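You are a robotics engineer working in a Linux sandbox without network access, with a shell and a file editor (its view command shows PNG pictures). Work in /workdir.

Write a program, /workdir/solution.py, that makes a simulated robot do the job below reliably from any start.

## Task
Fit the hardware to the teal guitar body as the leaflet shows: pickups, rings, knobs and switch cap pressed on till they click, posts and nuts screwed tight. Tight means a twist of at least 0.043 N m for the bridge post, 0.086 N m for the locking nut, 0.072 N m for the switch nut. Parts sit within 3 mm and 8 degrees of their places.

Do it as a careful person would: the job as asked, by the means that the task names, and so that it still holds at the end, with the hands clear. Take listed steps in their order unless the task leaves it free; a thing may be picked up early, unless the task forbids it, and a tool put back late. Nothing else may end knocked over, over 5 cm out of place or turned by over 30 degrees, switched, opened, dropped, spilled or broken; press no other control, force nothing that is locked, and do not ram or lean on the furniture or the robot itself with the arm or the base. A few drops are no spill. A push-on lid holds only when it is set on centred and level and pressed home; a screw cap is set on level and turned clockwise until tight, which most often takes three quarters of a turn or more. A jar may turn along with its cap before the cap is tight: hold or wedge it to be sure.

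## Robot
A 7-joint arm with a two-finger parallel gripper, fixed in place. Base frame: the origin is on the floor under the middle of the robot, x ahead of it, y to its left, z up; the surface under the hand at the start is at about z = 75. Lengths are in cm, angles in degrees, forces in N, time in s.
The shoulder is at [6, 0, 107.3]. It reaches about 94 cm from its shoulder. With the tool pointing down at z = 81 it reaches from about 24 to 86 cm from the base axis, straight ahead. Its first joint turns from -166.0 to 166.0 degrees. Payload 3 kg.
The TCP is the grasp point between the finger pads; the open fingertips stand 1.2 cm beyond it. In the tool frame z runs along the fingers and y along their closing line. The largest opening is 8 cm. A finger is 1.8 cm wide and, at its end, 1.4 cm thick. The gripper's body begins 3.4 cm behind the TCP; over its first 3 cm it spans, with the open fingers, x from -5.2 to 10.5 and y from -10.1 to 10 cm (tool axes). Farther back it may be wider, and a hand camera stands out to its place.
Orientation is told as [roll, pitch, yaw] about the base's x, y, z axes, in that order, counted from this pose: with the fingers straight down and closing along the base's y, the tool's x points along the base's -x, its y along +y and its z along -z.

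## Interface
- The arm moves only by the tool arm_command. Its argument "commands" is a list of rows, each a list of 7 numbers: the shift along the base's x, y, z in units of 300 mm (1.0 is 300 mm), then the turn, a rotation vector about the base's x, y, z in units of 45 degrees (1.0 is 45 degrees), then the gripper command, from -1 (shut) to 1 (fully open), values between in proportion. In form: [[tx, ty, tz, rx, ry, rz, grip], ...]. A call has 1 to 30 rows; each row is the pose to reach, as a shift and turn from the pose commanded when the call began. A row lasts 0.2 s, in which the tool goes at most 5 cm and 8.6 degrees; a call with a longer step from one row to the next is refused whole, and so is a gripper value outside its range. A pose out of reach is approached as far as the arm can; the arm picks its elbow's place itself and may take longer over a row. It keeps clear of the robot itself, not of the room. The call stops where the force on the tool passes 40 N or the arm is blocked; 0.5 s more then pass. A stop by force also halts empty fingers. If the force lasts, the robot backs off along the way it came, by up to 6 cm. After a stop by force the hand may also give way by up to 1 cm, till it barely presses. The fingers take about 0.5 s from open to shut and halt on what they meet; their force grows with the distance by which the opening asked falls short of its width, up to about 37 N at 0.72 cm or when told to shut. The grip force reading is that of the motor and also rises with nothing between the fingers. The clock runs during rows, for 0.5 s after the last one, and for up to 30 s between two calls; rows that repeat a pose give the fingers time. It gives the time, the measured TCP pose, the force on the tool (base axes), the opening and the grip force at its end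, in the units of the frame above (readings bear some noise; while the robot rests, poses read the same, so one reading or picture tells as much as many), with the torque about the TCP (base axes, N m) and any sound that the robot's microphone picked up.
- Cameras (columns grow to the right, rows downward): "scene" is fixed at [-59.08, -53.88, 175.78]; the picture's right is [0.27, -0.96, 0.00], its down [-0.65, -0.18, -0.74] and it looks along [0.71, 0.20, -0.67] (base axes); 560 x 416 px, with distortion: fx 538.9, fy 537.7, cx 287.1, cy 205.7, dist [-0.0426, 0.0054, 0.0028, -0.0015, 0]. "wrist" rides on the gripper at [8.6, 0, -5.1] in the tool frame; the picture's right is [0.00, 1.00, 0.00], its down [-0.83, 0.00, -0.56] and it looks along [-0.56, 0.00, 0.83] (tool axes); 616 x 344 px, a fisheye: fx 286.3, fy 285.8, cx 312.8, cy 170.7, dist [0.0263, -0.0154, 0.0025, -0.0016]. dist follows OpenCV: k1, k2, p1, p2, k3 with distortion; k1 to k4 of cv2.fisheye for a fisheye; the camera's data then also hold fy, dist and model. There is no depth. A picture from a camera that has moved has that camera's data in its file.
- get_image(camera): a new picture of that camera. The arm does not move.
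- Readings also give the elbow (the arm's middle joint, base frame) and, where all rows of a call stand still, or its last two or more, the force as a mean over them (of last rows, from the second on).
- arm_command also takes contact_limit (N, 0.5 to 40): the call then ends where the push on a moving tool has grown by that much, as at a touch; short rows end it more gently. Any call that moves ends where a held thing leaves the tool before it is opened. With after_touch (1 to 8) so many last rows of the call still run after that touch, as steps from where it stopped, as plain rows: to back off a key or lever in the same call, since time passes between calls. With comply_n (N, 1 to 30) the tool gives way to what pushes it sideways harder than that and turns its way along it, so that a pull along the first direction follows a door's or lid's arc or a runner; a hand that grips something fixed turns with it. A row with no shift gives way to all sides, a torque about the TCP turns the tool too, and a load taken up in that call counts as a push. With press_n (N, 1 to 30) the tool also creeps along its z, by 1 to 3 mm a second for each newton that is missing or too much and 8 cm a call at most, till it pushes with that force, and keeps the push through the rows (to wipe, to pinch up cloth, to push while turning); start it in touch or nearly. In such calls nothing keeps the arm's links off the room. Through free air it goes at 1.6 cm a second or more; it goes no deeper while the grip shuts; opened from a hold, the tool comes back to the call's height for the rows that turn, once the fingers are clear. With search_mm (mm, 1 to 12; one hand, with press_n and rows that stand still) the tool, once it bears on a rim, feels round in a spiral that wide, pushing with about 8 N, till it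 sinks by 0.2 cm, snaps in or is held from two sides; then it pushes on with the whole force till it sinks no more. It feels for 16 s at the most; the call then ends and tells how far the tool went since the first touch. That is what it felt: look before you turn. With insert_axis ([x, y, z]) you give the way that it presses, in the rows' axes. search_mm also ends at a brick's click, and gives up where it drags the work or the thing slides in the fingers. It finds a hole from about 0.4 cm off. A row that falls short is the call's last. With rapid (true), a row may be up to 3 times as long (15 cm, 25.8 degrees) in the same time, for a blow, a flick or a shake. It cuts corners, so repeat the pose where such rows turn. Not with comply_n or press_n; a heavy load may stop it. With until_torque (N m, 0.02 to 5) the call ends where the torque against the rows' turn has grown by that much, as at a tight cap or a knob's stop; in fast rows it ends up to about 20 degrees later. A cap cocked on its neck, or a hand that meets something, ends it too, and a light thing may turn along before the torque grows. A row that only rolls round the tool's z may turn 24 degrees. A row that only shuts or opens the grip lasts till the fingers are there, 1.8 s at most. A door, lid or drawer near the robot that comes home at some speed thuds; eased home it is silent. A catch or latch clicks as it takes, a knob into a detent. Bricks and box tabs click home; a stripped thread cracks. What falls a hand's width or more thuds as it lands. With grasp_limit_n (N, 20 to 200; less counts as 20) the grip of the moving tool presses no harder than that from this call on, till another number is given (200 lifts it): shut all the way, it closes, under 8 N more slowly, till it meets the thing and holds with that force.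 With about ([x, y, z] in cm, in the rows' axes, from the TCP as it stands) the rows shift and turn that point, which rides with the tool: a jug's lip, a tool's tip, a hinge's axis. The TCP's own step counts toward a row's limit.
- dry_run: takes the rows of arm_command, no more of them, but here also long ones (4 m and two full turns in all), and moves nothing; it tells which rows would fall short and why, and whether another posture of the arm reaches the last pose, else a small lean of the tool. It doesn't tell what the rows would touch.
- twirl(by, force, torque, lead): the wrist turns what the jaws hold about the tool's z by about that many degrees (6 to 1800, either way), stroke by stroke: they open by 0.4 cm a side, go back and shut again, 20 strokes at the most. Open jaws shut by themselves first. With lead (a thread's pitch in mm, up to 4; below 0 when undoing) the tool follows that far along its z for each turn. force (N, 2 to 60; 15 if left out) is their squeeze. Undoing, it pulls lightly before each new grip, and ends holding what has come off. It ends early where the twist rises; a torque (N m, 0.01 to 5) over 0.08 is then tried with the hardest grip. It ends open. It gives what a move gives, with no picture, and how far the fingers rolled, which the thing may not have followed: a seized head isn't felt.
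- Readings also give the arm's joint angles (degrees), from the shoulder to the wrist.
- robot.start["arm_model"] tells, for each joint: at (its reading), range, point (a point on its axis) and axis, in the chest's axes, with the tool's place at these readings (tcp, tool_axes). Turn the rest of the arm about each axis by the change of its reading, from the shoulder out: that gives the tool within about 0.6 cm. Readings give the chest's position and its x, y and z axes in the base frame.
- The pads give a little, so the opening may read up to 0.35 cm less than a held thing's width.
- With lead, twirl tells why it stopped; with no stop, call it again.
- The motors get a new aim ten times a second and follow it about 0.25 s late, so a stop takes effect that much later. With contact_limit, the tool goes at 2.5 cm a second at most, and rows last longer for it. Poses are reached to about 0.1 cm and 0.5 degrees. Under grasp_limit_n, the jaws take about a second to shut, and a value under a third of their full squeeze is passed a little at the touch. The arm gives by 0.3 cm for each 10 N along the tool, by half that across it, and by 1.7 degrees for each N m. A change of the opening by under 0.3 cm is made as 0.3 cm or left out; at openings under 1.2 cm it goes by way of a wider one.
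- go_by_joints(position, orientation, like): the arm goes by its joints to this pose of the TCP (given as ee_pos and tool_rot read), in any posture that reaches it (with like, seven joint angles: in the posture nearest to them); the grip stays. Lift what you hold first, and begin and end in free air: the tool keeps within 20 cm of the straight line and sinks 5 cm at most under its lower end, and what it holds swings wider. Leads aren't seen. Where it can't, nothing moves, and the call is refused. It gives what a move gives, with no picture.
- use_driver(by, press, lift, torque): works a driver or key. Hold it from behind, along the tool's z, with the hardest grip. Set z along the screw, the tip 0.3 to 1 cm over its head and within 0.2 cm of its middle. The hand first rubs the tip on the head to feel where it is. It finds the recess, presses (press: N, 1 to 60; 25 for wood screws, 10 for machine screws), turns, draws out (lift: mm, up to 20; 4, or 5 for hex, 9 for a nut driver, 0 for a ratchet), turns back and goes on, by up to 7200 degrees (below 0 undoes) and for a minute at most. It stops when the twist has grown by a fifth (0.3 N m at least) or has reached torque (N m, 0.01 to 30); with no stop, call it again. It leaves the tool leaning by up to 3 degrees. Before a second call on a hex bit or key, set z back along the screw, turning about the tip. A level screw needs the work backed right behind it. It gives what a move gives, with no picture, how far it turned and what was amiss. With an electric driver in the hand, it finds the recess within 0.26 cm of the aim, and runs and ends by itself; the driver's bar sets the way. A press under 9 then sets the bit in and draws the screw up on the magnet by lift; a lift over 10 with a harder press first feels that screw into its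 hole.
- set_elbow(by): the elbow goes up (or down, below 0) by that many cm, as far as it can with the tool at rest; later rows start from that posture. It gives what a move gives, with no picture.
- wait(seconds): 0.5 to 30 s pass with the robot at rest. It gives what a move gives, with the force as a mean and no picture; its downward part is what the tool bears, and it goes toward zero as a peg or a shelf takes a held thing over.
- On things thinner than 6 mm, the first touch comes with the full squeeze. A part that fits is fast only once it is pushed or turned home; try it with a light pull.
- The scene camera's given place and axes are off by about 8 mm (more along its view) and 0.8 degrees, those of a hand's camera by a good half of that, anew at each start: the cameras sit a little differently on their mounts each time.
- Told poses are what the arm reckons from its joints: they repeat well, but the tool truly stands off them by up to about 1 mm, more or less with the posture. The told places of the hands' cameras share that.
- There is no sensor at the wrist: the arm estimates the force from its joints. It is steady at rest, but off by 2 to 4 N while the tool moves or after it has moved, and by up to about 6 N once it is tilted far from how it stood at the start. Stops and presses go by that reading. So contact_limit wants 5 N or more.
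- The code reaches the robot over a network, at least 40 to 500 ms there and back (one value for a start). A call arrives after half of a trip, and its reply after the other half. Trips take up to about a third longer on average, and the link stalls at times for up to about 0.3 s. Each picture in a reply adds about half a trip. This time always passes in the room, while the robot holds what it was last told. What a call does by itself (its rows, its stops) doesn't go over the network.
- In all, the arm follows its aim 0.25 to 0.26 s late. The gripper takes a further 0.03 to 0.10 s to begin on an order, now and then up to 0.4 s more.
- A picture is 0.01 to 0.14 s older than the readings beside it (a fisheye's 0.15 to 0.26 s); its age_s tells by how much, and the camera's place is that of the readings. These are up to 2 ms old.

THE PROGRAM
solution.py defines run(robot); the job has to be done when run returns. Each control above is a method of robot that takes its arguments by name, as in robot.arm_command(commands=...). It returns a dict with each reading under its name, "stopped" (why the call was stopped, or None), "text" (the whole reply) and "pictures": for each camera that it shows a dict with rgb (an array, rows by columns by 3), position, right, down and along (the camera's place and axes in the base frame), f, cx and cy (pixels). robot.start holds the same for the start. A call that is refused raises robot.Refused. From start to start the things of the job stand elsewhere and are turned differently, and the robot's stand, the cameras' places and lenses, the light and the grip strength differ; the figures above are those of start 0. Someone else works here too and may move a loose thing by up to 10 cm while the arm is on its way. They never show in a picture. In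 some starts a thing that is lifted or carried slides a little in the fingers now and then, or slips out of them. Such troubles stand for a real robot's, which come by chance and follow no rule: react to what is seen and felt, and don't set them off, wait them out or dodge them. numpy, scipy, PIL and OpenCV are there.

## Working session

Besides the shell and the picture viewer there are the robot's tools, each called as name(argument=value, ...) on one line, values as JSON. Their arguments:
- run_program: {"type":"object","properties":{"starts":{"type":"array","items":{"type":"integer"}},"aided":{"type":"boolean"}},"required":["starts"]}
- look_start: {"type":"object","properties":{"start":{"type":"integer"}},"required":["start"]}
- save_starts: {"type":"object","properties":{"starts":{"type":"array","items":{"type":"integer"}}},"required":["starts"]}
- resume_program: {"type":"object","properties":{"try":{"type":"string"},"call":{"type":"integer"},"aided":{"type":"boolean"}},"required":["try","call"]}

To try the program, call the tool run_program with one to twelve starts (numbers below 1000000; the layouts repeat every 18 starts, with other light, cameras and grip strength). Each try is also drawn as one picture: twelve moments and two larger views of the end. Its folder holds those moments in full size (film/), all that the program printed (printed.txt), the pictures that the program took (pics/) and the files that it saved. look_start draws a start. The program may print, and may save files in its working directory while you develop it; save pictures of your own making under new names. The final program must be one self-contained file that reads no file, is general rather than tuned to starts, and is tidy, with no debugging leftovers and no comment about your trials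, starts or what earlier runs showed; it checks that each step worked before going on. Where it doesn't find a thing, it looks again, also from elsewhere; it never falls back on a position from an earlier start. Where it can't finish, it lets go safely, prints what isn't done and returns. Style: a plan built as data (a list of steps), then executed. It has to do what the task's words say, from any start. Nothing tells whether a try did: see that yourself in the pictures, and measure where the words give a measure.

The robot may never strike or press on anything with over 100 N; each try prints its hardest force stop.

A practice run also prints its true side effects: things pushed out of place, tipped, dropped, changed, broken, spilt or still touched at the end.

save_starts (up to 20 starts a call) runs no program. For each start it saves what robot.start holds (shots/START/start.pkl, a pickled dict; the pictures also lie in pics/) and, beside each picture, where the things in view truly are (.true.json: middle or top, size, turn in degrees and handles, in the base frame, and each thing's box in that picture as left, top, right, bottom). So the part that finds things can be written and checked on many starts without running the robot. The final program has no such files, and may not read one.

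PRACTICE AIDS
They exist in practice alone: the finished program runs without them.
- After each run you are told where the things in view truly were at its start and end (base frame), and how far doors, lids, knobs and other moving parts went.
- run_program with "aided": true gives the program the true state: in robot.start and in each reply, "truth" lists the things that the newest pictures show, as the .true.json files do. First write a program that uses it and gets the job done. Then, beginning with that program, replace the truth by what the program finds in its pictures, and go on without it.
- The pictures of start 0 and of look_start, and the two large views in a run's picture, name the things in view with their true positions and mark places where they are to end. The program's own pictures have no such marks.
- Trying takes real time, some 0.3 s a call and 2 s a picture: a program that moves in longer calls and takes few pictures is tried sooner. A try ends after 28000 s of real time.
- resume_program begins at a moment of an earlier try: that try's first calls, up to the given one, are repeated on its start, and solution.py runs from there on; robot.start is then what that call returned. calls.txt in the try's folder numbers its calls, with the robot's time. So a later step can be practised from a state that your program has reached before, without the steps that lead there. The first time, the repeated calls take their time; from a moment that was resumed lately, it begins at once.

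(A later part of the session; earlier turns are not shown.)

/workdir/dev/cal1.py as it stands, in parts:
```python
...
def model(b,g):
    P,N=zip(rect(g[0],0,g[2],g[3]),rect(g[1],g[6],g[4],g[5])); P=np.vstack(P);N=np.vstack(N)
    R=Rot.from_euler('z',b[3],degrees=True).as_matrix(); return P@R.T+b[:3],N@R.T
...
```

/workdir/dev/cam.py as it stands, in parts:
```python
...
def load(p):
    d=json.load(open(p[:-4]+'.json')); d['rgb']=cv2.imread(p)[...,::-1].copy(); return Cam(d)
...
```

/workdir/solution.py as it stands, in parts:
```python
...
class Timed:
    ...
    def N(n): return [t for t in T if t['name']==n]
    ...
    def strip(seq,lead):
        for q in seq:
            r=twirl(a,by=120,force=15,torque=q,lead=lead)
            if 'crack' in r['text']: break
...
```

View /workdir/start0/pics/000_scene.png

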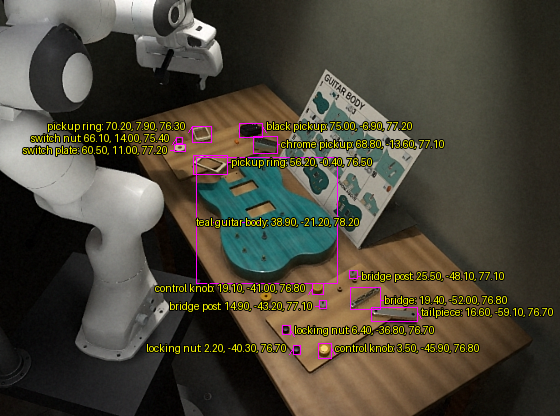

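View /workdir/pics/leaflet.png

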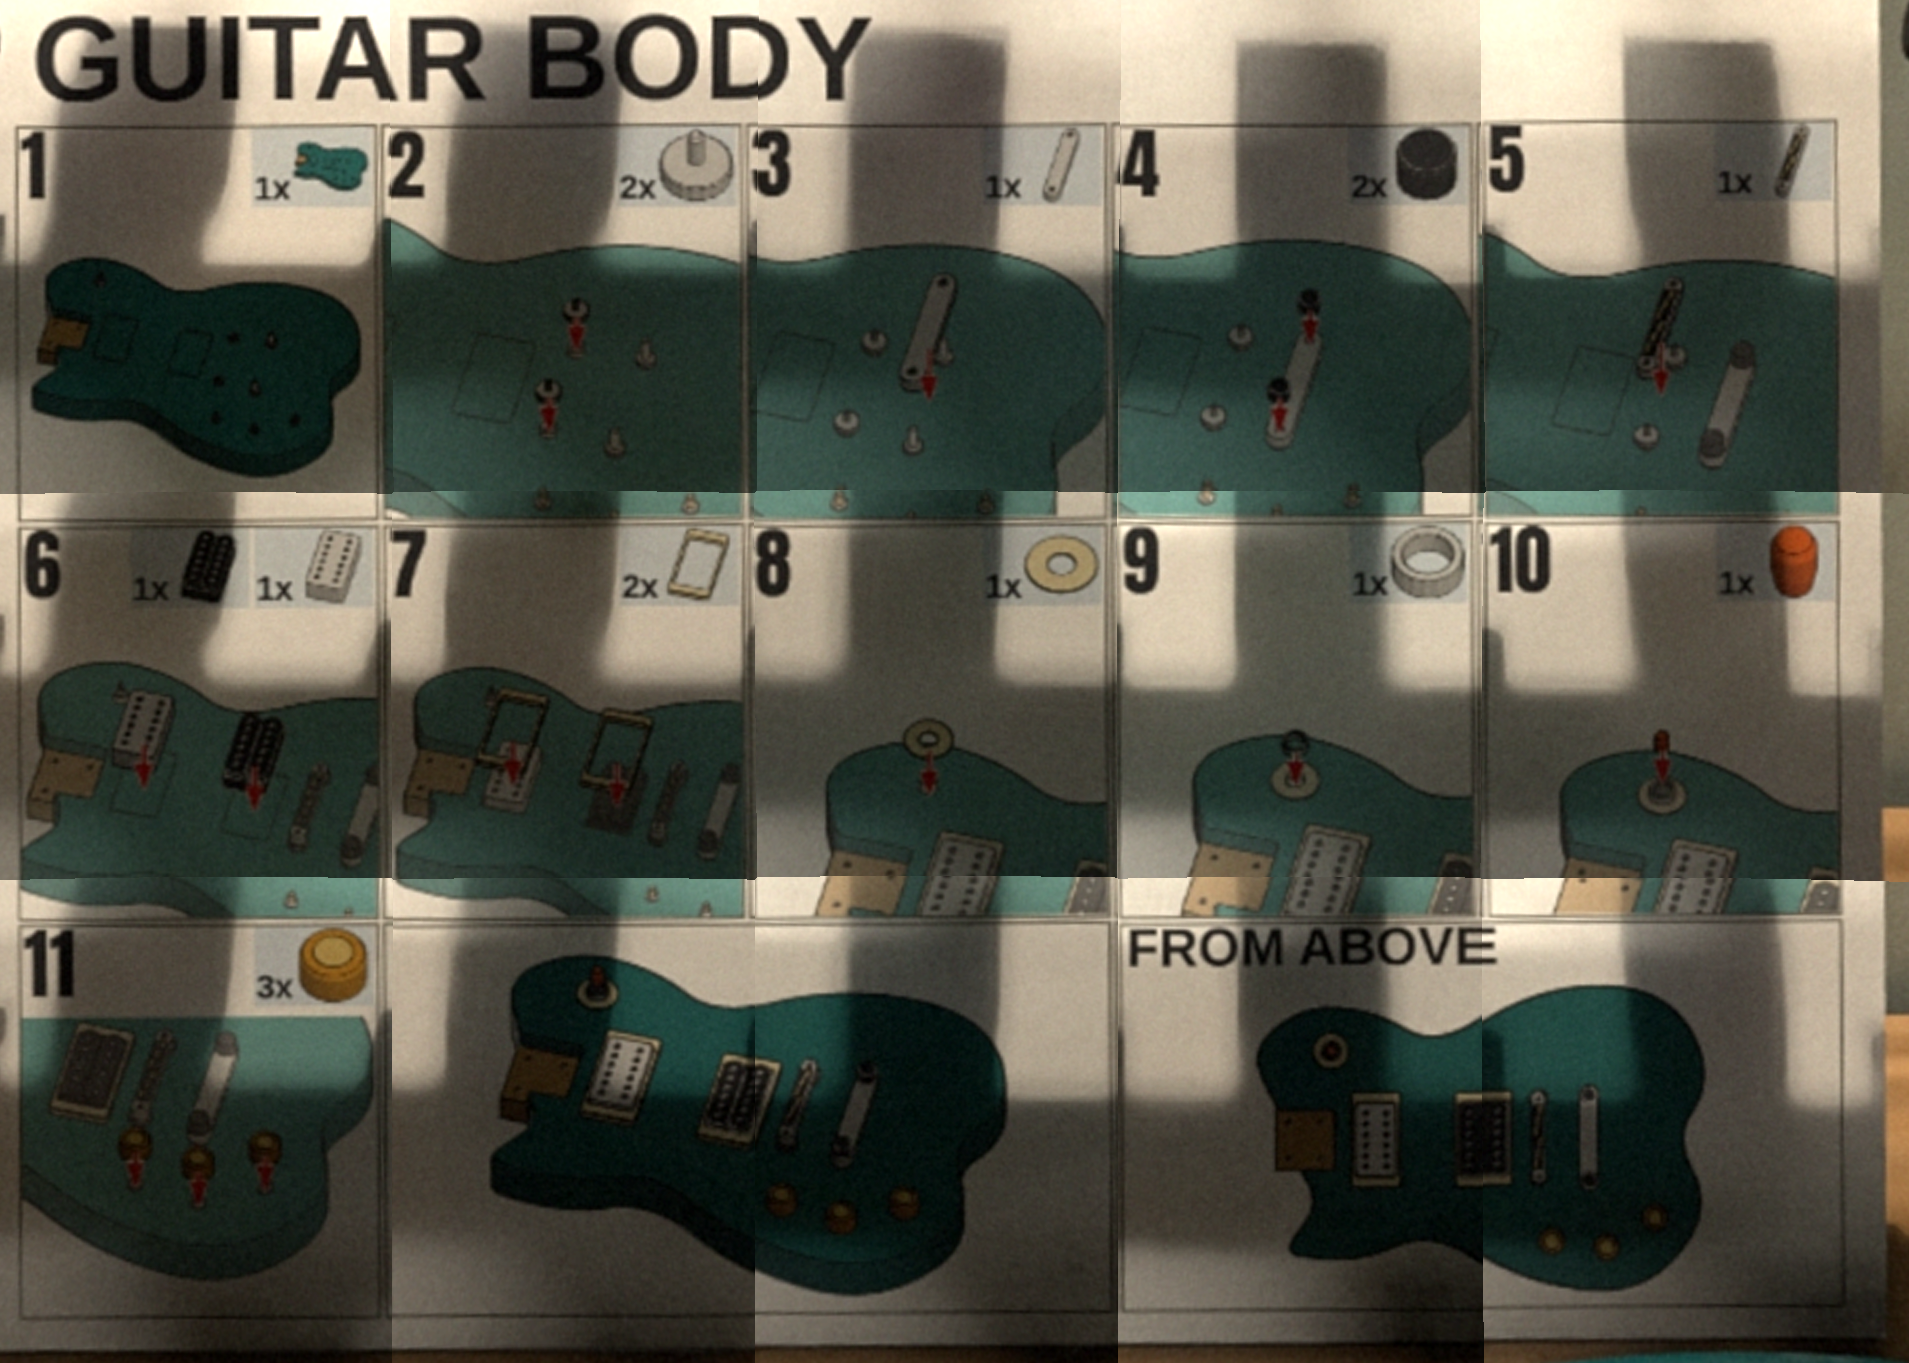

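```bash
cd /workdir; cat dev/crop.py dev/mont.py; ls runs/006_start4/pics | wc -l; ls runs/006_start4; ls pics; python3 - <<'E'
import pickle
log,T=pickle.load(open('runs/006_start4/log.pkl','rb'))
print([n for n,r in log])
for t in T: print(t)
E
head -20 runs/011_start16/calls.txt
```

```text
from cam import *
def closeup(c,P,half=1.6,n=200,gain=True):
    P=np.array(P,float); d=P-c.pos; d/=np.linalg.norm(d); ex=np.cross(d,[0,0,1.]); ex/=np.linalg.norm(ex); ey=np.cross(d,ex)
    im=ortho(c,P-half*(ex+ey),ex,ey,2*half+1e-6,2*half+1e-6,2*half/n).astype('f4')
    if gain: im=255*np.clip(im/np.percentile(im,99.5),0,1)**.75
    im=im.astype('u1'); cv2.putText(im,'%d %.0f'%(np.degrees(np.arccos(-d[2])),np.linalg.norm(P-c.pos)),(2,12),0,.4,(255,255,0),1); return im
def seen(c,P,maxd=16):
    uv=c.proj(P); return 30<uv[0]<590 and 15<uv[1]<260 and np.linalg.norm(c.pos-P)<maxd
def grid(rows,path):
    n=max(map(len,rows)); z=rows[0][0]*0
    cv2.imwrite(path,np.vstack([np.hstack(r+[z]*(n-len(r))) for r in rows])[...,::-1])
import sys,cv2,numpy as np
# mont.py out cols scale files...
out,cols,sc=sys.argv[1],int(sys.argv[2]),float(sys.argv[3])
ims=[cv2.resize(cv2.imread(f),None,fx=sc,fy=sc,interpolation=cv2.INTER_CUBIC) for f in sys.argv[4:]]
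h=max(i.shape[0] for i in ims); w=max(i.shape[1] for i in ims)
ims=[cv2.copyMakeBorder(i,0,h-i.shape[0],0,w-i.shape[1],0) for i in ims]
for i,f in zip(ims,sys.argv[4:]): cv2.putText(i,f.split('/')[-1][:-4],(3,14),0,0.5,(0,255,255),1)
while len(ims)%cols: ims.append(ims[0]*0)
cv2.imwrite(out,np.vstack([np.hstack(ims[r:r+cols]) for r in range(0,len(ims),cols)]))
98
calls.txt
film
film.png
log.pkl
pics
printed.txt
solution.py
leaflet.png
m.png
m2.png
sc0.png
sc1.png
sc2.png
wr0.png
wr1.png
[('cal', array([52.75, 12.25, 79.4 ]), 0.0, 0, 30, 22), ('cal', array([52.75, 12.25, 79.4 ]), -80.0, 0, 30, 16), ('cal', array([52.75, 12.25, 79.4 ]), -80.0, 35, 34, 17), ('cal', array([52.75, 12.25, 79.4 ]), 0.0, 35, 34, 16), ('cal', array([52.75, 12.25, 79.4 ]), 90.0, 35, 34, 17), ('cal', array([52.75, 12.25, 79.4 ]), 90.0, 0, 30, 16), ('cal', array([52.75, 12.25, 79.4 ]), 0.0, -15, 20, 16), 'shut', ('control knob', array([ 57.1, -35.5,  76.2]), np.float64(-31.869889736442953), 20, 22, 12), ('control knob', array([ 57.1, -35.5,  76.2]), np.float64(-101.86988973644296), 0, 38, 13.5), ('control knob', array([ 57.1, -35.5,  76.2]), np.float64(38.13011026355704), 0, 38, 13.5), ('tailpiece', array([ 50.5, -35.1,  76.6]), np.float64(-34.80121305954353), 20, 22, 13.5), ('tailpiece', array([ 50.5, -35.1,  76.6]), np.float64(-104.80121305954353), 0, 38, 13.5), ('tailpiece', array([ 50.5, -35.1,  76.6]), np.float64(35.19878694045647), 0, 38, 13.5), ('locking nut', array([ 45.8, -32.9,  76.7]), np.float64(-35.691222081936395), 20, 22, 12), ('locking nut', array([ 45.8, -32.9,  76.7]), np.float64(-105.69122208193639), 0, 38, 13.5), ('locking nut', array([ 45.8, -32.9,  76.7]), np.float64(34.308777918063605), 0, 38, 13.5), ('bridge post', array([ 39. , -29.2,  76. ]), np.float64(-36.82285678653426),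 20, 22, 12), ('bridge post', array([ 39. , -29.2,  76. ]), np.float64(-106.82285678653426), 0, 38, 13.5), ('bridge post', array([ 39. , -29.2,  76. ]), np.float64(33.17714321346574), 0, 38, 13.5), ('control knob', array([ 61.9, -22.8,  76.8]), np.float64(-20.220569861698436), 20, 22, 12), ('control knob', array([ 61.9, -22.8,  76.8]), np.float64(-90.22056986169844), 0, 38, 13.5), ('control knob', array([ 61.9, -22.8,  76.8]), np.float64(49.779430138301564), 0, 38, 13.5), ('locking nut', array([ 70.7, -22.4,  75.6]), np.float64(-17.579851426655285), 20, 22, 12), ('locking nut', array([ 70.7, -22.4,  75.6]), np.float64(-87.57985142665528), 0, 38, 13.5), ('locking nut', array([ 70.7, -22.4,  75.6]), np.float64(52.42014857334472), 0, 38, 13.5), ('bridge', array([ 53.9, -18.9,  76.8]), np.float64(-19.323184318161783), 20, 22, 13.5), ('bridge', array([ 53.9, -18.9,  76.8]), np.float64(-89.32318431816178), 0, 38, 13.5), ('bridge', array([ 53.9, -18.9,  76.8]), np.float64(50.67681568183822), 0, 38, 13.5), ('switch cap', array([41.1, 32.9, 75.5]), np.float64(38.67680492505787), 20, 22, 12), ('switch cap', array([41.1, 32.9, 75.5]), np.float64(-31.323195074942127), 0, 38, 13.5), ('switch cap', array([41.1, 32.9, 75.5]), np.float64(108.67680492505787), 0, 38, 13.5), ('chrome pickup', array([61.2, 33.9, 77.2]), np.float64(28.983014241064136), 20, 22, 13.5), ('chrome pickup', array([61.2, 33.9, 77.2]), np.float64(-41.01698575893586), 0, 38, 13.5), ('chrome pickup', array([61.2, 33.9, 77.2]), np.float64(98.98301424106414), 0, 38, 13.5), ('pickup ring', array([51.2, 36.4, 76.5]), np.float64(35.410448290851754), 20, 22, 13.5), ('pickup ring', array([51.2, 36.4, 76.5]), np.float64(-34.589551709148246), 0, 38, 13.5), ('pickup ring', array([51.2, 36.4, 76.5]), np.float64(105.41044829085175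), 0, 38, 13.5), ('switch plate', array([44. , 45.9, 77.2]), np.float64(46.210742791083945), 20, 22, 12), ('switch plate', array([44. , 45.9, 77.2]), np.float64(-23.789257208916055), 0, 38, 13.5), ('switch plate', array([44. , 45.9, 77.2]), np.float64(116.21074279108394), 0, 38, 13.5), ('switch nut', array([36.2, 46. , 75.4]), np.float64(51.79879278069097), 20, 22, 12), ('switch nut', array([36.2, 46. , 75.4]), np.float64(-18.201207219309033), 0, 38, 13.5), ('switch nut', array([36.2, 46. , 75.4]), np.float64(121.79879278069097), 0, 38, 13.5), ('black pickup', array([57.7, 47. , 77.2]), np.float64(39.1648156880941), 20, 22, 13.5), ('black pickup', array([57.7, 47. , 77.2]), np.float64(-30.8351843119059), 0, 38, 13.5), ('black pickup', array([57.7, 47. , 77.2]), np.float64(109.16481568809411), 0, 38, 13.5)]
{'name': 'teal guitar body', 'centre': [52.6, 7.5, 78.2], 'size': [41.4, 28.9, 6.5], 'yaw': -90.0, 'tilt': 0, 'foot_top_z': [75.0, 81.5]}
{'name': 'tailpiece', 'centre': [50.5, -35.1, 76.6], 'size': [1.8, 10.0, 1.1], 'yaw': 4.0, 'tilt': 12, 'foot_top_z': [75.0, 78.1]}
{'name': 'bridge', 'centre': [53.9, -18.9, 76.8], 'size': [1.3, 8.7, 1.3], 'yaw': -120.0, 'tilt': 0, 'foot_top_z': [76.1, 77.4]}
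{'name': 'switch plate', 'centre': [44.0, 45.9, 77.2], 'size': [3.4, 3.4, 0.2], 'yaw': -96.0, 'tilt': 0, 'foot_top_z': [77.1, 77.3]}
{'name': 'bridge post', 'centre': [38.7, -22.4, 76.0], 'size': [1.8, 1.8, 2.0], 'yaw': -2.0, 'tilt': 0, 'foot_top_z': [75.0, 77.0]}
{'name': 'bridge post', 'centre': [39.0, -29.2, 76.0], 'size': [1.8, 1.8, 2.0], 'yaw': 58.0, 'tilt': 0, 'foot_top_z': [75.0, 77.0]}
{'name': 'locking nut', 'centre': [45.8, -32.9, 76.7], 'size': [1.6, 1.6, 1.2], 'yaw': 87.0, 'tilt': 0, 'foot_top_z': [76.1, 77.3]}
{'name': 'locking nut', 'centre': [70.7, -22.4, 75.6], 'size': [1.6, 1.6, 1.2], 'yaw': 51.0, 'tilt': 180, 'foot_top_z': [75.0, 76.2]}
{'name': 'chrome pickup', 'centre': [61.2, 33.9, 77.2], 'size': [3.8, 7.0, 2.2], 'yaw': 25.0, 'tilt': 0, 'foot_top_z': [76.1, 78.3]}
{'name': 'black pickup', 'centre': [57.7, 47.0, 77.2], 'size': [3.8, 7.0, 2.2], 'yaw': -147.0, 'tilt': 0, 'foot_top_z': [76.1, 78.3]}
{'name': 'pickup ring', 'centre': [51.2, 36.4, 76.5], 'size': [4.6, 9.0, 0.7], 'yaw': -96.0, 'tilt': 0, 'foot_top_z': [76.1, 76.8]}
{'name': 'pickup ring', 'centre': [45.5, 46.6, 76.5], 'size': [4.6, 9.0, 0.7], 'yaw': 102.0, 'tilt': 0, 'foot_top_z': [76.1, 76.8]}
{'name': 'switch nut', 'centre': [36.2, 46.0, 75.4], 'size': [1.8, 1.8, 0.7], 'yaw': 88.0, 'tilt': 180, 'foot_top_z': [75.0, 75.7]}
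{'name': 'switch cap', 'centre': [41.1, 32.9, 75.5], 'size': [1.1, 1.1, 1.6], 'yaw': -88.0, 'tilt': 90, 'foot_top_z': [74.9, 76.2]}
{'name': 'control knob', 'centre': [61.9, -22.8, 76.8], 'size': [2.5, 2.5, 1.4], 'yaw': 11.0, 'tilt': 0, 'foot_top_z': [76.1, 77.5]}
{'name': 'control knob', 'centre': [57.1, -35.5, 76.2], 'size': [2.5, 2.5, 1.4], 'yaw': 4.0, 'tilt': 90, 'foot_top_z': [74.7, 77.7]}
1 3.5 s arm_command
2 3.6 s get_image
3 6.8 s arm_command
4 7.0 s get_image
5 9.2 s arm_command
6 9.4 s get_image
7 12.8 s arm_command
8 16.0 s arm_command
9 16.2 s get_image
10 18.4 s arm_command
11 18.6 s get_image
12 20.0 s arm_command
13 23.0 s arm_command
14 24.5 s arm_command
15 26.2 s arm_command
16 27.9 s arm_command
17 29.1 s arm_command
18 31.0 s arm_command
19 32.5 s arm_command
20 34.1 s arm_command
```

```bash
cd /workdir; python3 dev/mont.py pics/m.png 3 1 $(ls runs/006_start4/pics/*wrist.png | sed -n '9,14p;27,29p;33,38p;39,41p')
```

```text
(no output)
```

View /workdir/pics/m.png

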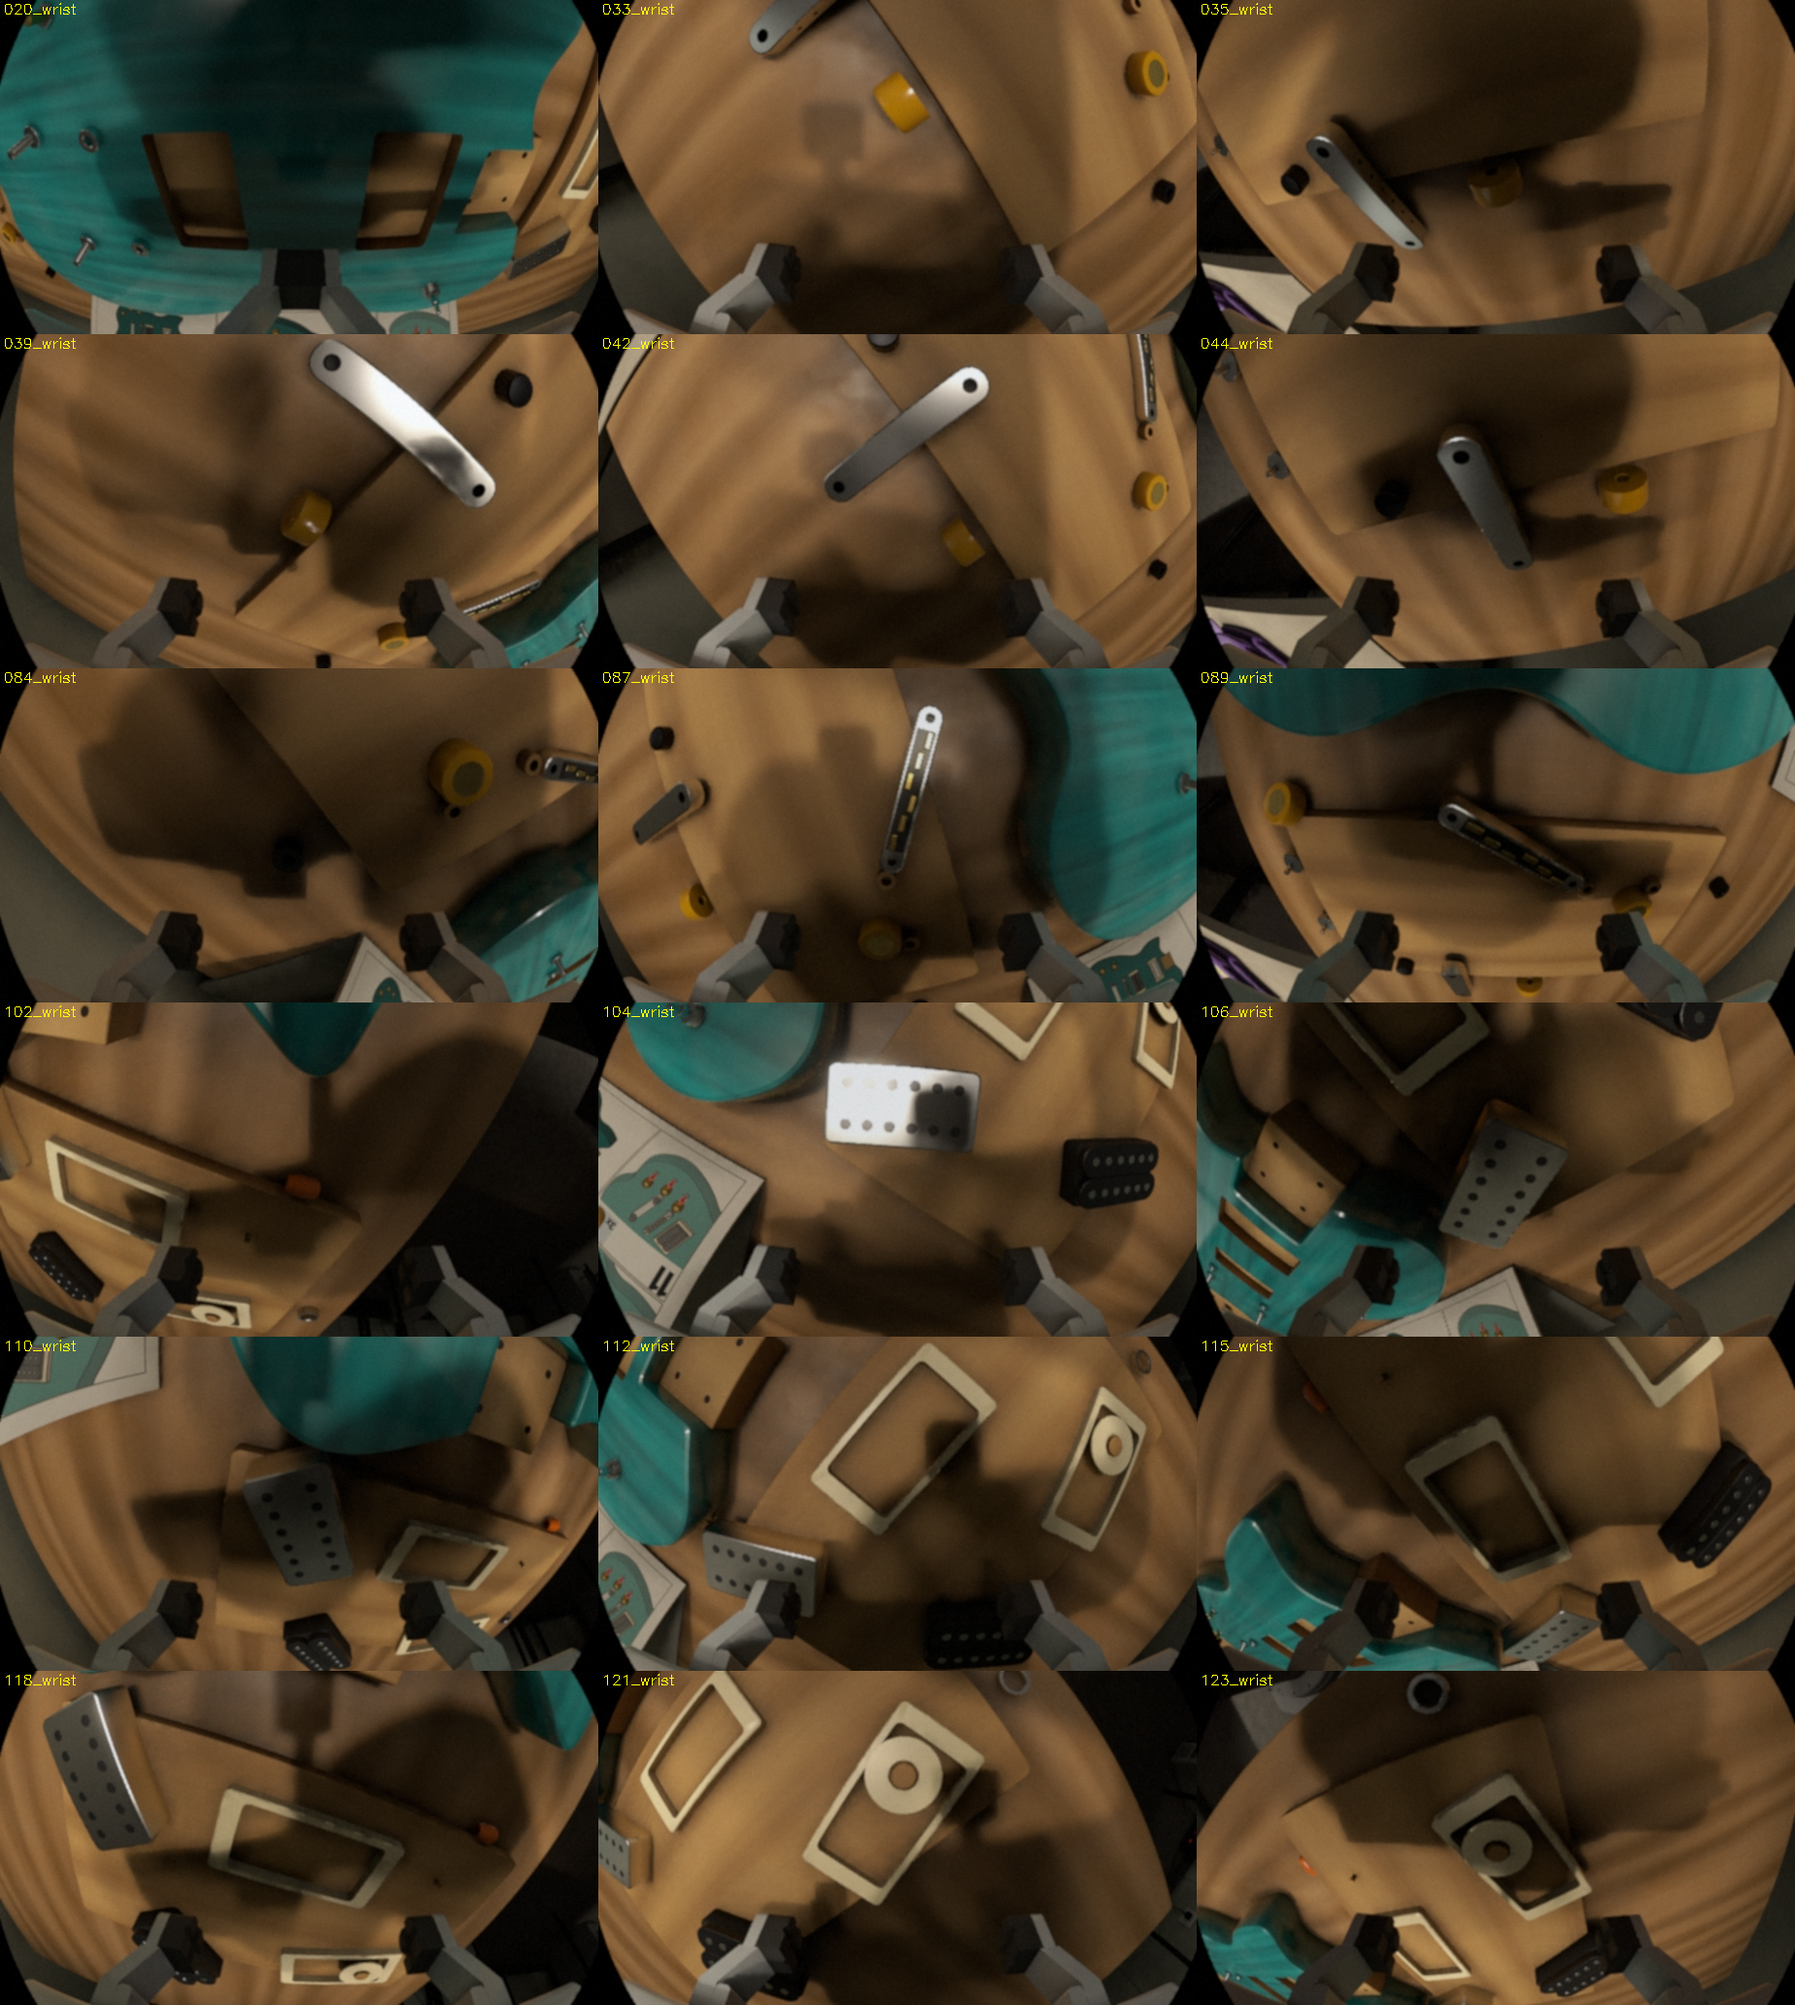

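```bash
cd /workdir; cat > dev/lay.py <<'E'
import json,glob,numpy as np
def things(s):
    T=[]
    for f in sorted(glob.glob(f'shots/{s}/pics/*.true.json')):
        d=json.load(open(f)); d=d if isinstance(d,list) else d.get('things',d)
        for t in d:
            if not any(u['name']==t['name'] and u['centre']==t['centre'] for u in T): T.append(t)
    return T
if __name__=='__main__':
  ab={'tailpiece':'T','bridge':'B','switch plate':'pl','bridge post':'p','locking nut':'n','chrome pickup':'CP','black pickup':'BP','pickup ring':'R','switch nut':'sn','switch cap':'cap','control knob':'k'}
  allp=[]
  for s in range(18):
    T=things(s); b=[t for t in T if 'body' in t['name']][0]; a=np.radians(b['yaw']+180); R=np.array([[np.cos(a),-np.sin(a)],[np.sin(a),np.cos(a)]]); B=np.array(b['centre'][:2])+R@[-1.15,-.1]
    o=[]
    for t in T:
        q=(np.array(t['centre'][:2])-B)@R
        if t['name'] in ab:
            allp.append(q)
            if t['tilt']>3: o.append(f"{ab[t['name']]}:{t['tilt']}")
        elif 'body' not in t['name']: o.append(f"[{t['name']} {q.round(1)} {t['size']} {(t['yaw']-b['yaw'])%180:.0f}]")
    print(s,B.round(0),b['yaw'],' '.join(o))
  allp=np.array(allp)
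  for m in (allp[:,0]<0,allp[:,0]>0): print(allp[m].min(0),allp[m].max(0))
E
python3 dev/lay.py; python3 -c "
import pickle;d=pickle.load(open('/workdir/shots/0/start.pkl','rb'));print(d.keys());print(d['arm_model'])"
```

```text
0 [ 38. -22.] -135.0 CP:16 BP:17 R:11 sn:180 cap:90
1 [63.  6.] -90.0 p:38 R:18 cap:90
2 [33. 42.] -45.0 p:125 R:13 R:13 cap:90 k:41
3 [58. 11.] -90.0 B:90 cap:90 k:33
4 [53.  6.] -90.0 T:12 n:180 sn:180 cap:90 k:90
5 [43. 11.] -90.0 cap:90
6 [40. 42.] -45.0 R:15 cap:90
7 [53. 11.] -90.0 p:125 CP:17 BP:23 cap:90
8 [43. -4.] -90.0 n:90 CP:19 cap:90
9 [48.  6.] -90.0 n:180 sn:90 cap:90 k:40
10 [48. 11.] -90.0 B:15 CP:27 BP:19 cap:90 k:38
11 [ 45. -29.] -135.0 B:90 BP:15 sn:45 cap:90
12 [36. 38.] -45.0 T:13 p:125 BP:16 cap:90 k:40
13 [53. 16.] -90.0 B:180 p:46 p:125 BP:17 sn:180 cap:90
14 [43.  6.] -90.0 B:22 p:37 BP:17 cap:90 k:43
15 [48. 11.] -90.0 p:125 n:180 BP:17 sn:48 cap:90 k:40
16 [53. 11.] -90.0 T:11 p:125 cap:90 k:45
17 [48. 11.] -90.0 T:15 CP:25 R:13 sn:49 cap:90 k:90
[-42.35 -18.  ] [-21.25  16.2 ]
[ 24.55 -15.8 ] [45.27346315 16.5       ]
dict_keys(['stopped', 'text', 't', 'ee_pos', 'tool_rot', 'ft_force', 'torque', 'grip_width', 'grip_force', 'joint angles', 'elbow', 'chest position', 'chest axes', 'pictures', 'arm_model'])
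{'at': [-1.44, -29.79, 0.03, 143.18, 0.02, 66.53, -1.46], 'range': [[-164.0, 164.0], [-99.0, 99.0], [-164.0, 164.0], [6.0, 174.0], [-164.0, 164.0], [-33.0, 179.0], [-209.0, 119.0]], 'point': [[6.0, 0.0, 0.0], [6.0, 0.0, 0.0], [-9.69, 0.4, 27.42], [-2.54, 0.22, 31.52], [35.97, -0.73, 23.85], [35.97, -0.73, 23.85], [44.79, -0.95, 13.16]], 'axis': [[0.0, 0.0, 1.0], [0.0252, 0.9997, 0.0], [-0.4966, 0.0125, 0.8679], [0.0247, 0.9997, -0.0003], [0.9175, -0.0227, -0.397], [0.0248, 0.9997, 0.0], [0.0015, 0.0, -1.0]], 'slides': [False, False, False, False, False, False, False], 'tcp': [44.8, -0.95, 3.16], 'tool_axes': [[-1.0, -0.0006, -0.0015], [-0.0006, 1.0, 0.0], [0.0015, 0.0, -1.0]]}
```

```bash
mkdir -p /workdir/src /workdir/exp; cd /workdir
cat > src/10_geometry.py <<'E'
"""Fits the hardware to the teal guitar body, in the order of the leaflet.

Lengths are in cm, angles in degrees, forces in N. A pose of the tool is [x, y, z, roll, pitch, yaw].
The body's frame has its origin on the top face, x toward the neck and y toward the knobs.
"""
import copy
import itertools

import cv2
import numpy as np
from scipy.optimize import least_squares
from scipy.spatial.transform import Rotation

X, Y, Z = np.eye(3)
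FINGERS_DOWN = np.diag([-1.0, 1.0, -1.0])


class Trouble(Exception):
    """A step did not go as it should."""


# ---------------------------------------------------------------- geometry

def unit(v):
    return v / (np.linalg.norm(v, axis=-1, keepdims=True) + 1e-12)


def turn(axis, degrees):
    return Rotation.from_rotvec(unit(np.asarray(axis, float)) * degrees, degrees=True).as_matrix()


def angle_between(a, b):
    return np.degrees(np.arccos(np.clip(unit(a) @ unit(b), -1, 1)))


def heading(v):
    return np.degrees(np.arctan2(v[1], v[0]))


def wrap(degrees, period=360):
    return (degrees + period / 2) % period - period / 2


def grid(*axes):
    return np.array(list(itertools.product(*axes)), float)


class Frame:
    """A place p with axes R (columns)."""

    def __init__(self, p=(0, 0, 0), R=np.eye(3)):
        self.p, self.R = np.array(p, float), np.array(R, float)

    def __call__(self, points):
        return np.asarray(points, float) @ self.R.T + self.p

    def __matmul__(self, other):
        return Frame(self(other.p), self.R @ other.R)

    def local(self, points):
        return (np.asarray(points, float) - self.p) @ self.R

    @property
    def inverse(self):
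        return Frame(-self.p @ self.R, self.R.T)

    @property
    def up(self):
        return self.R[:, 2]

    @property
    def yaw(self):
        return heading(self.R[:, 0])


def level_frame(x, y, z, yaw):
    return Frame((x, y, z), turn(Z, yaw))


def tool_frame(pose):
    return Frame(pose[:3], Rotation.from_euler("xyz", pose[3:], degrees=True).as_matrix() @ FINGERS_DOWN)


def tool_pose(frame):
    return np.r_[frame.p, Rotation.from_matrix(frame.R @ FINGERS_DOWN).as_euler("xyz", degrees=True)]


def shifted(pose, shift):
    return pose + np.r_[shift, 0, 0, 0]
E
cat > src/20_camera.py <<'E'


# ---------------------------------------------------------------- cameras

class View:
    """A picture with its camera. The frame's axes are the picture's right, down and along."""

    def __init__(self, data):
        u, _, v = np.linalg.svd(np.array([data["right"], data["down"], data["along"]], float).T)
        self.frame = Frame(data["position"], u @ v)
        self.focal = np.array([data["f"], data.get("fy", data["f"])])
        self.centre = np.array([data["cx"], data["cy"]])
        self.dist = np.array(data.get("dist", np.zeros(5)), float)
        self.fisheye = data.get("model") == "fisheye"
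        self.rgb = data["rgb"]
        self.usable = np.ones(self.rgb.shape[:2], np.float32)

    def moved(self, frame):
        view = copy.copy(self)
        view.frame = frame
        return view

    def corrected(self, mount_error):
        return self.moved(self.frame @ Frame(mount_error[:3], Rotation.from_rotvec(mount_error[3:], True).as_matrix()))

    def project(self, points):
        q, k = self.frame.local(points), self.dist
        if self.fisheye:
            r = np.hypot(q[..., 0], q[..., 1]) + 1e-12
            t = np.minimum(np.arctan2(r, q[..., 2]), 1.6)
            s = t * t
            scale = t * (1 + s * (k[0] + s * (k[1] + s * (k[2] + s * k[3])))) / r
            return q[..., :2] * scale[..., None] * self.focal + self.centre
        x, y = q[..., 0] / q[..., 2], q[..., 1] / q[..., 2]
        s = x * x + y * y
        gain = 1 + s * (k[0] + s * (k[1] + s * k[4]))
        bent = [x * gain + 2 * k[2] * x * y + k[3] * (s + 2 * x * x),
                y * gain + 2 * k[3] * x * y + k[2] * (s + 2 * y * y)]
        return np.stack(bent, -1) * self.focal + self.centre


def sample(image, pixels):
    """The image's values at these pixels, zero outside it."""
    flat = np.asarray(pixels, np.float32).reshape(-1, 2)
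    padded = np.pad(flat, ((0, -len(flat) % 1024), (0, 0))).reshape(-1, 1024, 2)
    values = cv2.remap(image, padded, None, cv2.INTER_LINEAR)
    return values.reshape(-1, *image.shape[2:])[:len(flat)].reshape(*pixels.shape[:-1], *image.shape[2:])
E
cat > src/30_arm.py <<'E'


# ---------------------------------------------------------------- the arm

TIP = 1.2
WIDE_OPEN = 8.0


def finger_points(opening):
    """Points on the outside of the fingers, in the tool's frame."""
    across = np.linspace(-0.9, 0.9, 5)
    points = [grid(across, opening / 2 + np.linspace(0, thick, 5), [z])
              for z, thick in ((TIP, 1.4), (0.3, 1.4), (-0.7, 1.4), (-1.4, 2.0), (-2.2, 2.65))]
    points = np.vstack(points)
    return np.vstack([points, points * [1, -1, 1]])


PALM_POINTS = np.vstack([
    grid([-2.2, 0, 2.2], np.linspace(-10.1, 10.1, 13), [-3.5]),
    grid([-3.0, 3.0], np.linspace(-10.1, 10.1, 9), [-6.5, -10]),
    grid([-5.2], [-2.5, 0, 2.5], [-4.4, -8]),
    grid([5, 7, 8.7, 10.4], [-2.2, 0, 2.2], [-4.3]),
    grid([11.5], [-2.2, 0, 2.2], [-6.5]),
    [[6 * np.cos(a), 6 * np.sin(a), z] for a in np.arange(8) * np.pi / 4 for z in (-12, -17, -24)]])


def line(start, end, step=4.0, angle_step=7.5):
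    """The rows from one pose to another."""
    change = end - start
    count = max(1, int(np.ceil(max(np.linalg.norm(change[:3]) / step, np.abs(change[3:]).sum() / angle_step))))
    return [start + change * (i + 1) / count for i in range(count)]


class Arm:
    def __init__(self, robot):
        self.robot = robot
        start = robot.start
        self.model = {key: np.array(value, float) for key, value in start["arm_model"].items()}
        self.chest = Frame(start["chest position"], np.array(start["chest axes"]).T)
        self.shoulder = self.chest(self.model["point"][0])
        self.opening = WIDE_OPEN
        self.sounds = []
        self.note(start)

    def note(self, reply):
        """Takes in the readings. The yaw is kept within the one turn that the last joint can make."""
        self.reply = reply
        self.pose = np.r_[reply["ee_pos"], reply["tool_rot"]]
        near = heading(self.pose[:3] - self.shoulder) - reply["joint angles"][6]
        self.pose[5] = near + wrap(self.pose[5] - near)
        self.width = reply["grip_width"]
        self.stopped = reply["stopped"]
        self.sounds += [text[6:].strip() for text in reply["text"].splitlines() if text.startswith("heard:")]
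        return reply

    @property
    def tool(self):
        return tool_frame(self.pose)

    def forward(self, joints):
        """The tool's frame and each joint's point and axis at these joint angles."""
        moved, points, axes = self.chest, [], []
        for point, axis, change in zip(self.model["point"], self.model["axis"], joints - self.model["at"]):
            points.append(moved(point))
            axes.append(moved.R @ axis)
            R = cv2.Rodrigues(axis * np.radians(change))[0]
            moved = moved @ Frame(point - R @ point, R)
        return moved @ Frame(self.model["tcp"], self.model["tool_axes"].T), np.array(points), np.array(axes)

    def posture(self, pose, margin=8):
        """The pose with a yaw that the arm can take and its joints' points there, elbow up; None out of reach."""
        goal, bearing = tool_frame(pose), heading(pose[:3] - self.shoulder)
        low, high = self.model["range"].T
        middle = bearing - (low[6] + high[6]) / 2
        pose = np.r_[pose[:5], middle + wrap(pose[5] - middle)]
        joints = np.array([bearing, 20, 0, 110, 0, 45, bearing - pose[5]])
        free = [0, 1, 3, 4, 5, 6]
        for _ in range(25):
            tool, points, axes = self.forward(joints)
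            error = np.r_[goal.p - tool.p, 30 * cv2.Rodrigues(goal.R @ tool.R.T)[0].ravel()]
            if np.linalg.norm(error) < 0.2:
                within = (joints > low + margin).all() and (joints < high - margin).all() and joints[3] > 42
                return (pose, points) if within else None
            jacobian = np.hstack([np.cross(axes, tool.p - points), 30 * axes])[free].T
            step = np.degrees(jacobian.T @ np.linalg.solve(jacobian @ jacobian.T + np.eye(6), error))
            joints[free] += step * min(1, 30 / np.abs(step).max())
        return None

    def command(self, rows, **options):
        grip = self.opening / 4 - 1
        return self.note(self.robot.arm_command(commands=[[*map(float, row), grip] for row in rows], **options))

    def follow(self, path, **options):
        """Runs through the poses, one a row. Tells whether it got through without a stop."""
        path = list(path)
        while path:
            start, rows = self.tool, []
            while path and len(rows) < 30:
                frame = tool_frame(path[0])
                spin = Rotation.from_matrix(frame.R @ start.R.T).as_rotvec(degrees=True)
                if np.linalg.norm(spin) > 170:
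                    break
                rows.append(np.r_[(frame.p - start.p) / 30, spin / 45])
                path.pop(0)
            self.command(rows, **options)
            if self.stopped:
                return False
        return True

    def move(self, pose, step=4.0, **options):
        return self.follow(line(self.pose, pose, step), **options)

    def settle(self, pose):
        """Takes out what is left of the error in reaching a pose."""
        for _ in range(3):
            error = np.abs(pose - self.pose)
            if error[:3].max() < 0.025 and error[3:].max() < 0.3:
                break
            self.follow(line(self.pose, pose) + [pose])

    def rest(self, rows=2, **options):
        return self.command([np.zeros(6)] * rows, **options)

    def jaws(self, opening, **options):
        self.opening = float(np.clip(opening, 0, WIDE_OPEN))
        self.rest(**options)
        return self.width
E
cat > build.sh <<'E'
#!/bin/bash
# build.sh [extra files]: solution.py = src/*.py + extras
cd /workdir; cat src/*.py > lib.py; cat lib.py "$@" > solution.py; python3 -m py_compile solution.py && wc -l solution.py
E
chmod +x build.sh; ./build.sh; cat > /tmp/t.py <<'E'
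import sys,pickle,time; sys.path.insert(0,'/workdir')
from lib import *
class R: start=pickle.load(open('/workdir/shots/0/start.pkl','rb'))
a=Arm(R)
print(a.pose, tool_pose(a.forward(a.model['at'])[0]))
t=time.time()
for p in ([50,0,77,0,0,0],[84,0,77,0,0,0],[85,0,77,0,0,0],[88,0,77,0,-15,0],[92,0,77,0,-25,0],[50,0,77,0,52,180],[50,0,77,0,52,90],[50,0,77,0,52,0],[40,30,77,0,52,200],[30,30,77,0,52,200],[30,30,77,0,-27,200],[30,0,80,0,0,0],[50,0,77,55,0,90],[50,0,77,-55,0,90]):
    r=a.posture(np.array(p,float)); print(p,None if r is None else (r[0][5],r[1][[3,4]].round(0).tolist()))
print(time.time()-t)
E
python3 /tmp/t.py
```

```text
263 solution.py
[ 4.47900000e+01 -9.40000000e-01  1.10450000e+02  0.00000000e+00
 -1.00000000e-01 -9.99200722e-15] [ 4.47900000e+01 -9.30000000e-01  1.10460000e+02 -2.57830793e-05
 -8.59435893e-02  3.43774636e-02]
[50, 0, 77, 0, 0, 0] (np.float64(1.4210854715202004e-14), [[25.0, 0.0, 134.0], [41.0, 0.0, 98.0]])
[84, 0, 77, 0, 0, 0] (np.float64(-1.4210854715202004e-14), [[38.0, 0.0, 112.0], [75.0, 0.0, 98.0]])
[85, 0, 77, 0, 0, 0] (np.float64(1.4210854715202004e-14), [[39.0, 0.0, 109.0], [76.0, 0.0, 98.0]])
[88, 0, 77, 0, -15, 0] (np.float64(7.105427357601002e-15), [[38.0, 0.0, 111.0], [74.0, 0.0, 95.0]])
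[92, 0, 77, 0, -25, 0] (np.float64(-7.105427357601002e-15), [[39.0, 0.0, 106.0], [75.0, 0.0, 92.0]])
[50, 0, 77, 0, 52, 180] None
[50, 0, 77, 0, 52, 90] (np.float64(90.00000000000001), [[28.0, 6.0, 130.0], [47.0, 11.0, 96.0]])
[50, 0, 77, 0, 52, 0] (np.float64(1.4210854715202004e-14), [[34.0, 0.0, 125.0], [61.0, 0.0, 97.0]])
[40, 30, 77, 0, 52, 200] None
[30, 30, 77, 0, 52, 200] (np.float64(199.99999999999997), [[15.0, 16.0, 134.0], [20.0, 26.0, 97.0]])
[30, 30, 77, 0, -27, 200] (np.float64(199.99999999999997), [[19.0, 14.0, 133.0], [32.0, 29.0, 99.0]])
[30, 0, 80, 0, 0, 0] None
[50, 0, 77, 55, 0, 90] (np.float64(90.00000000000001), [[34.0, 0.0, 124.0], [62.0, 0.0, 96.0]])
[50, 0, 77, -55, 0, 90] None
0.015472173690795898
```

```bash
cd /workdir; cat > /tmp/t.py <<'E'
import sys,pickle,time; sys.path.insert(0,'/workdir')
src=open('/workdir/lib.py').read().replace("return (pose, points) if within else None","return joints")
exec(src)
np.set_printoptions(suppress=True,precision=1,linewidth=150)
class R: start=pickle.load(open('/workdir/shots/0/start.pkl','rb'))
a=Arm(R)
for p in ([50,0,77,0,0,0],[85,0,77,0,0,0],[50,0,77,0,52,180],[50,0,77,0,52,90],[50,0,77,0,52,0],[40,0,77,0,52,0],[70,0,77,0,52,0],[30,0,80,0,0,0],[30,0,90,0,0,0],[33,0,80,0,0,0],[26,0,80,0,0,0],[40,0,77,0,-27,0],[40,0,77,0,-27,180],[50,0,77,-55,0,90]):
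    print(p,a.posture(np.array(p,float)))
E
python3 /tmp/t.py
```

```text
[50, 0, 77, 0, 0, 0] [ -0.   21.7   0.  146.7  -0.   11.7  -0. ]
[85, 0, 77, 0, 0, 0] [-0.  72.1  0.  46.9 -0.  60.9 -0. ]
[50, 0, 77, 0, 52, 180] [  -0.    49.8    0.   153.    -0.   -74.7 -180. ]
[50, 0, 77, 0, 52, 90] [ 15.3  30.3   0.  132.1 -63.2  58.4 -19.9]
[50, 0, 77, 0, 52, 0] [ -0.   42.8   0.  105.2  -0.   84.   -0. ]
[40, 0, 77, 0, 52, 0] [ -0.   31.9   0.  127.6  -0.   72.5  -0. ]
[70, 0, 77, 0, 52, 0] None
[30, 0, 80, 0, 0, 0] [ -0.1  -1.8   0.  182.3  -0.   -0.5  -0. ]
[30, 0, 90, 0, 0, 0] [ -0.1 -40.6   0.  184.1   0.   36.5  -0.1]
[33, 0, 80, 0, 0, 0] [ -0.1   0.7   0.  177.3  -0.    1.9  -0. ]
[26, 0, 80, 0, 0, 0] [ -0.1  -4.8   0.  188.8  -0.1  -3.9  -0. ]
[40, 0, 77, 0, -27, 0] [ -0.1  30.9   0.  170.8  -0.  -48.7  -0. ]
[40, 0, 77, 0, -27, 180] [  -0.    18.8    0.   146.8   -0.    41.4 -180. ]
[50, 0, 77, -55, 0, 90] [ -0.   52.3   0.  151.7  -0.  -78.9 -90. ]
```

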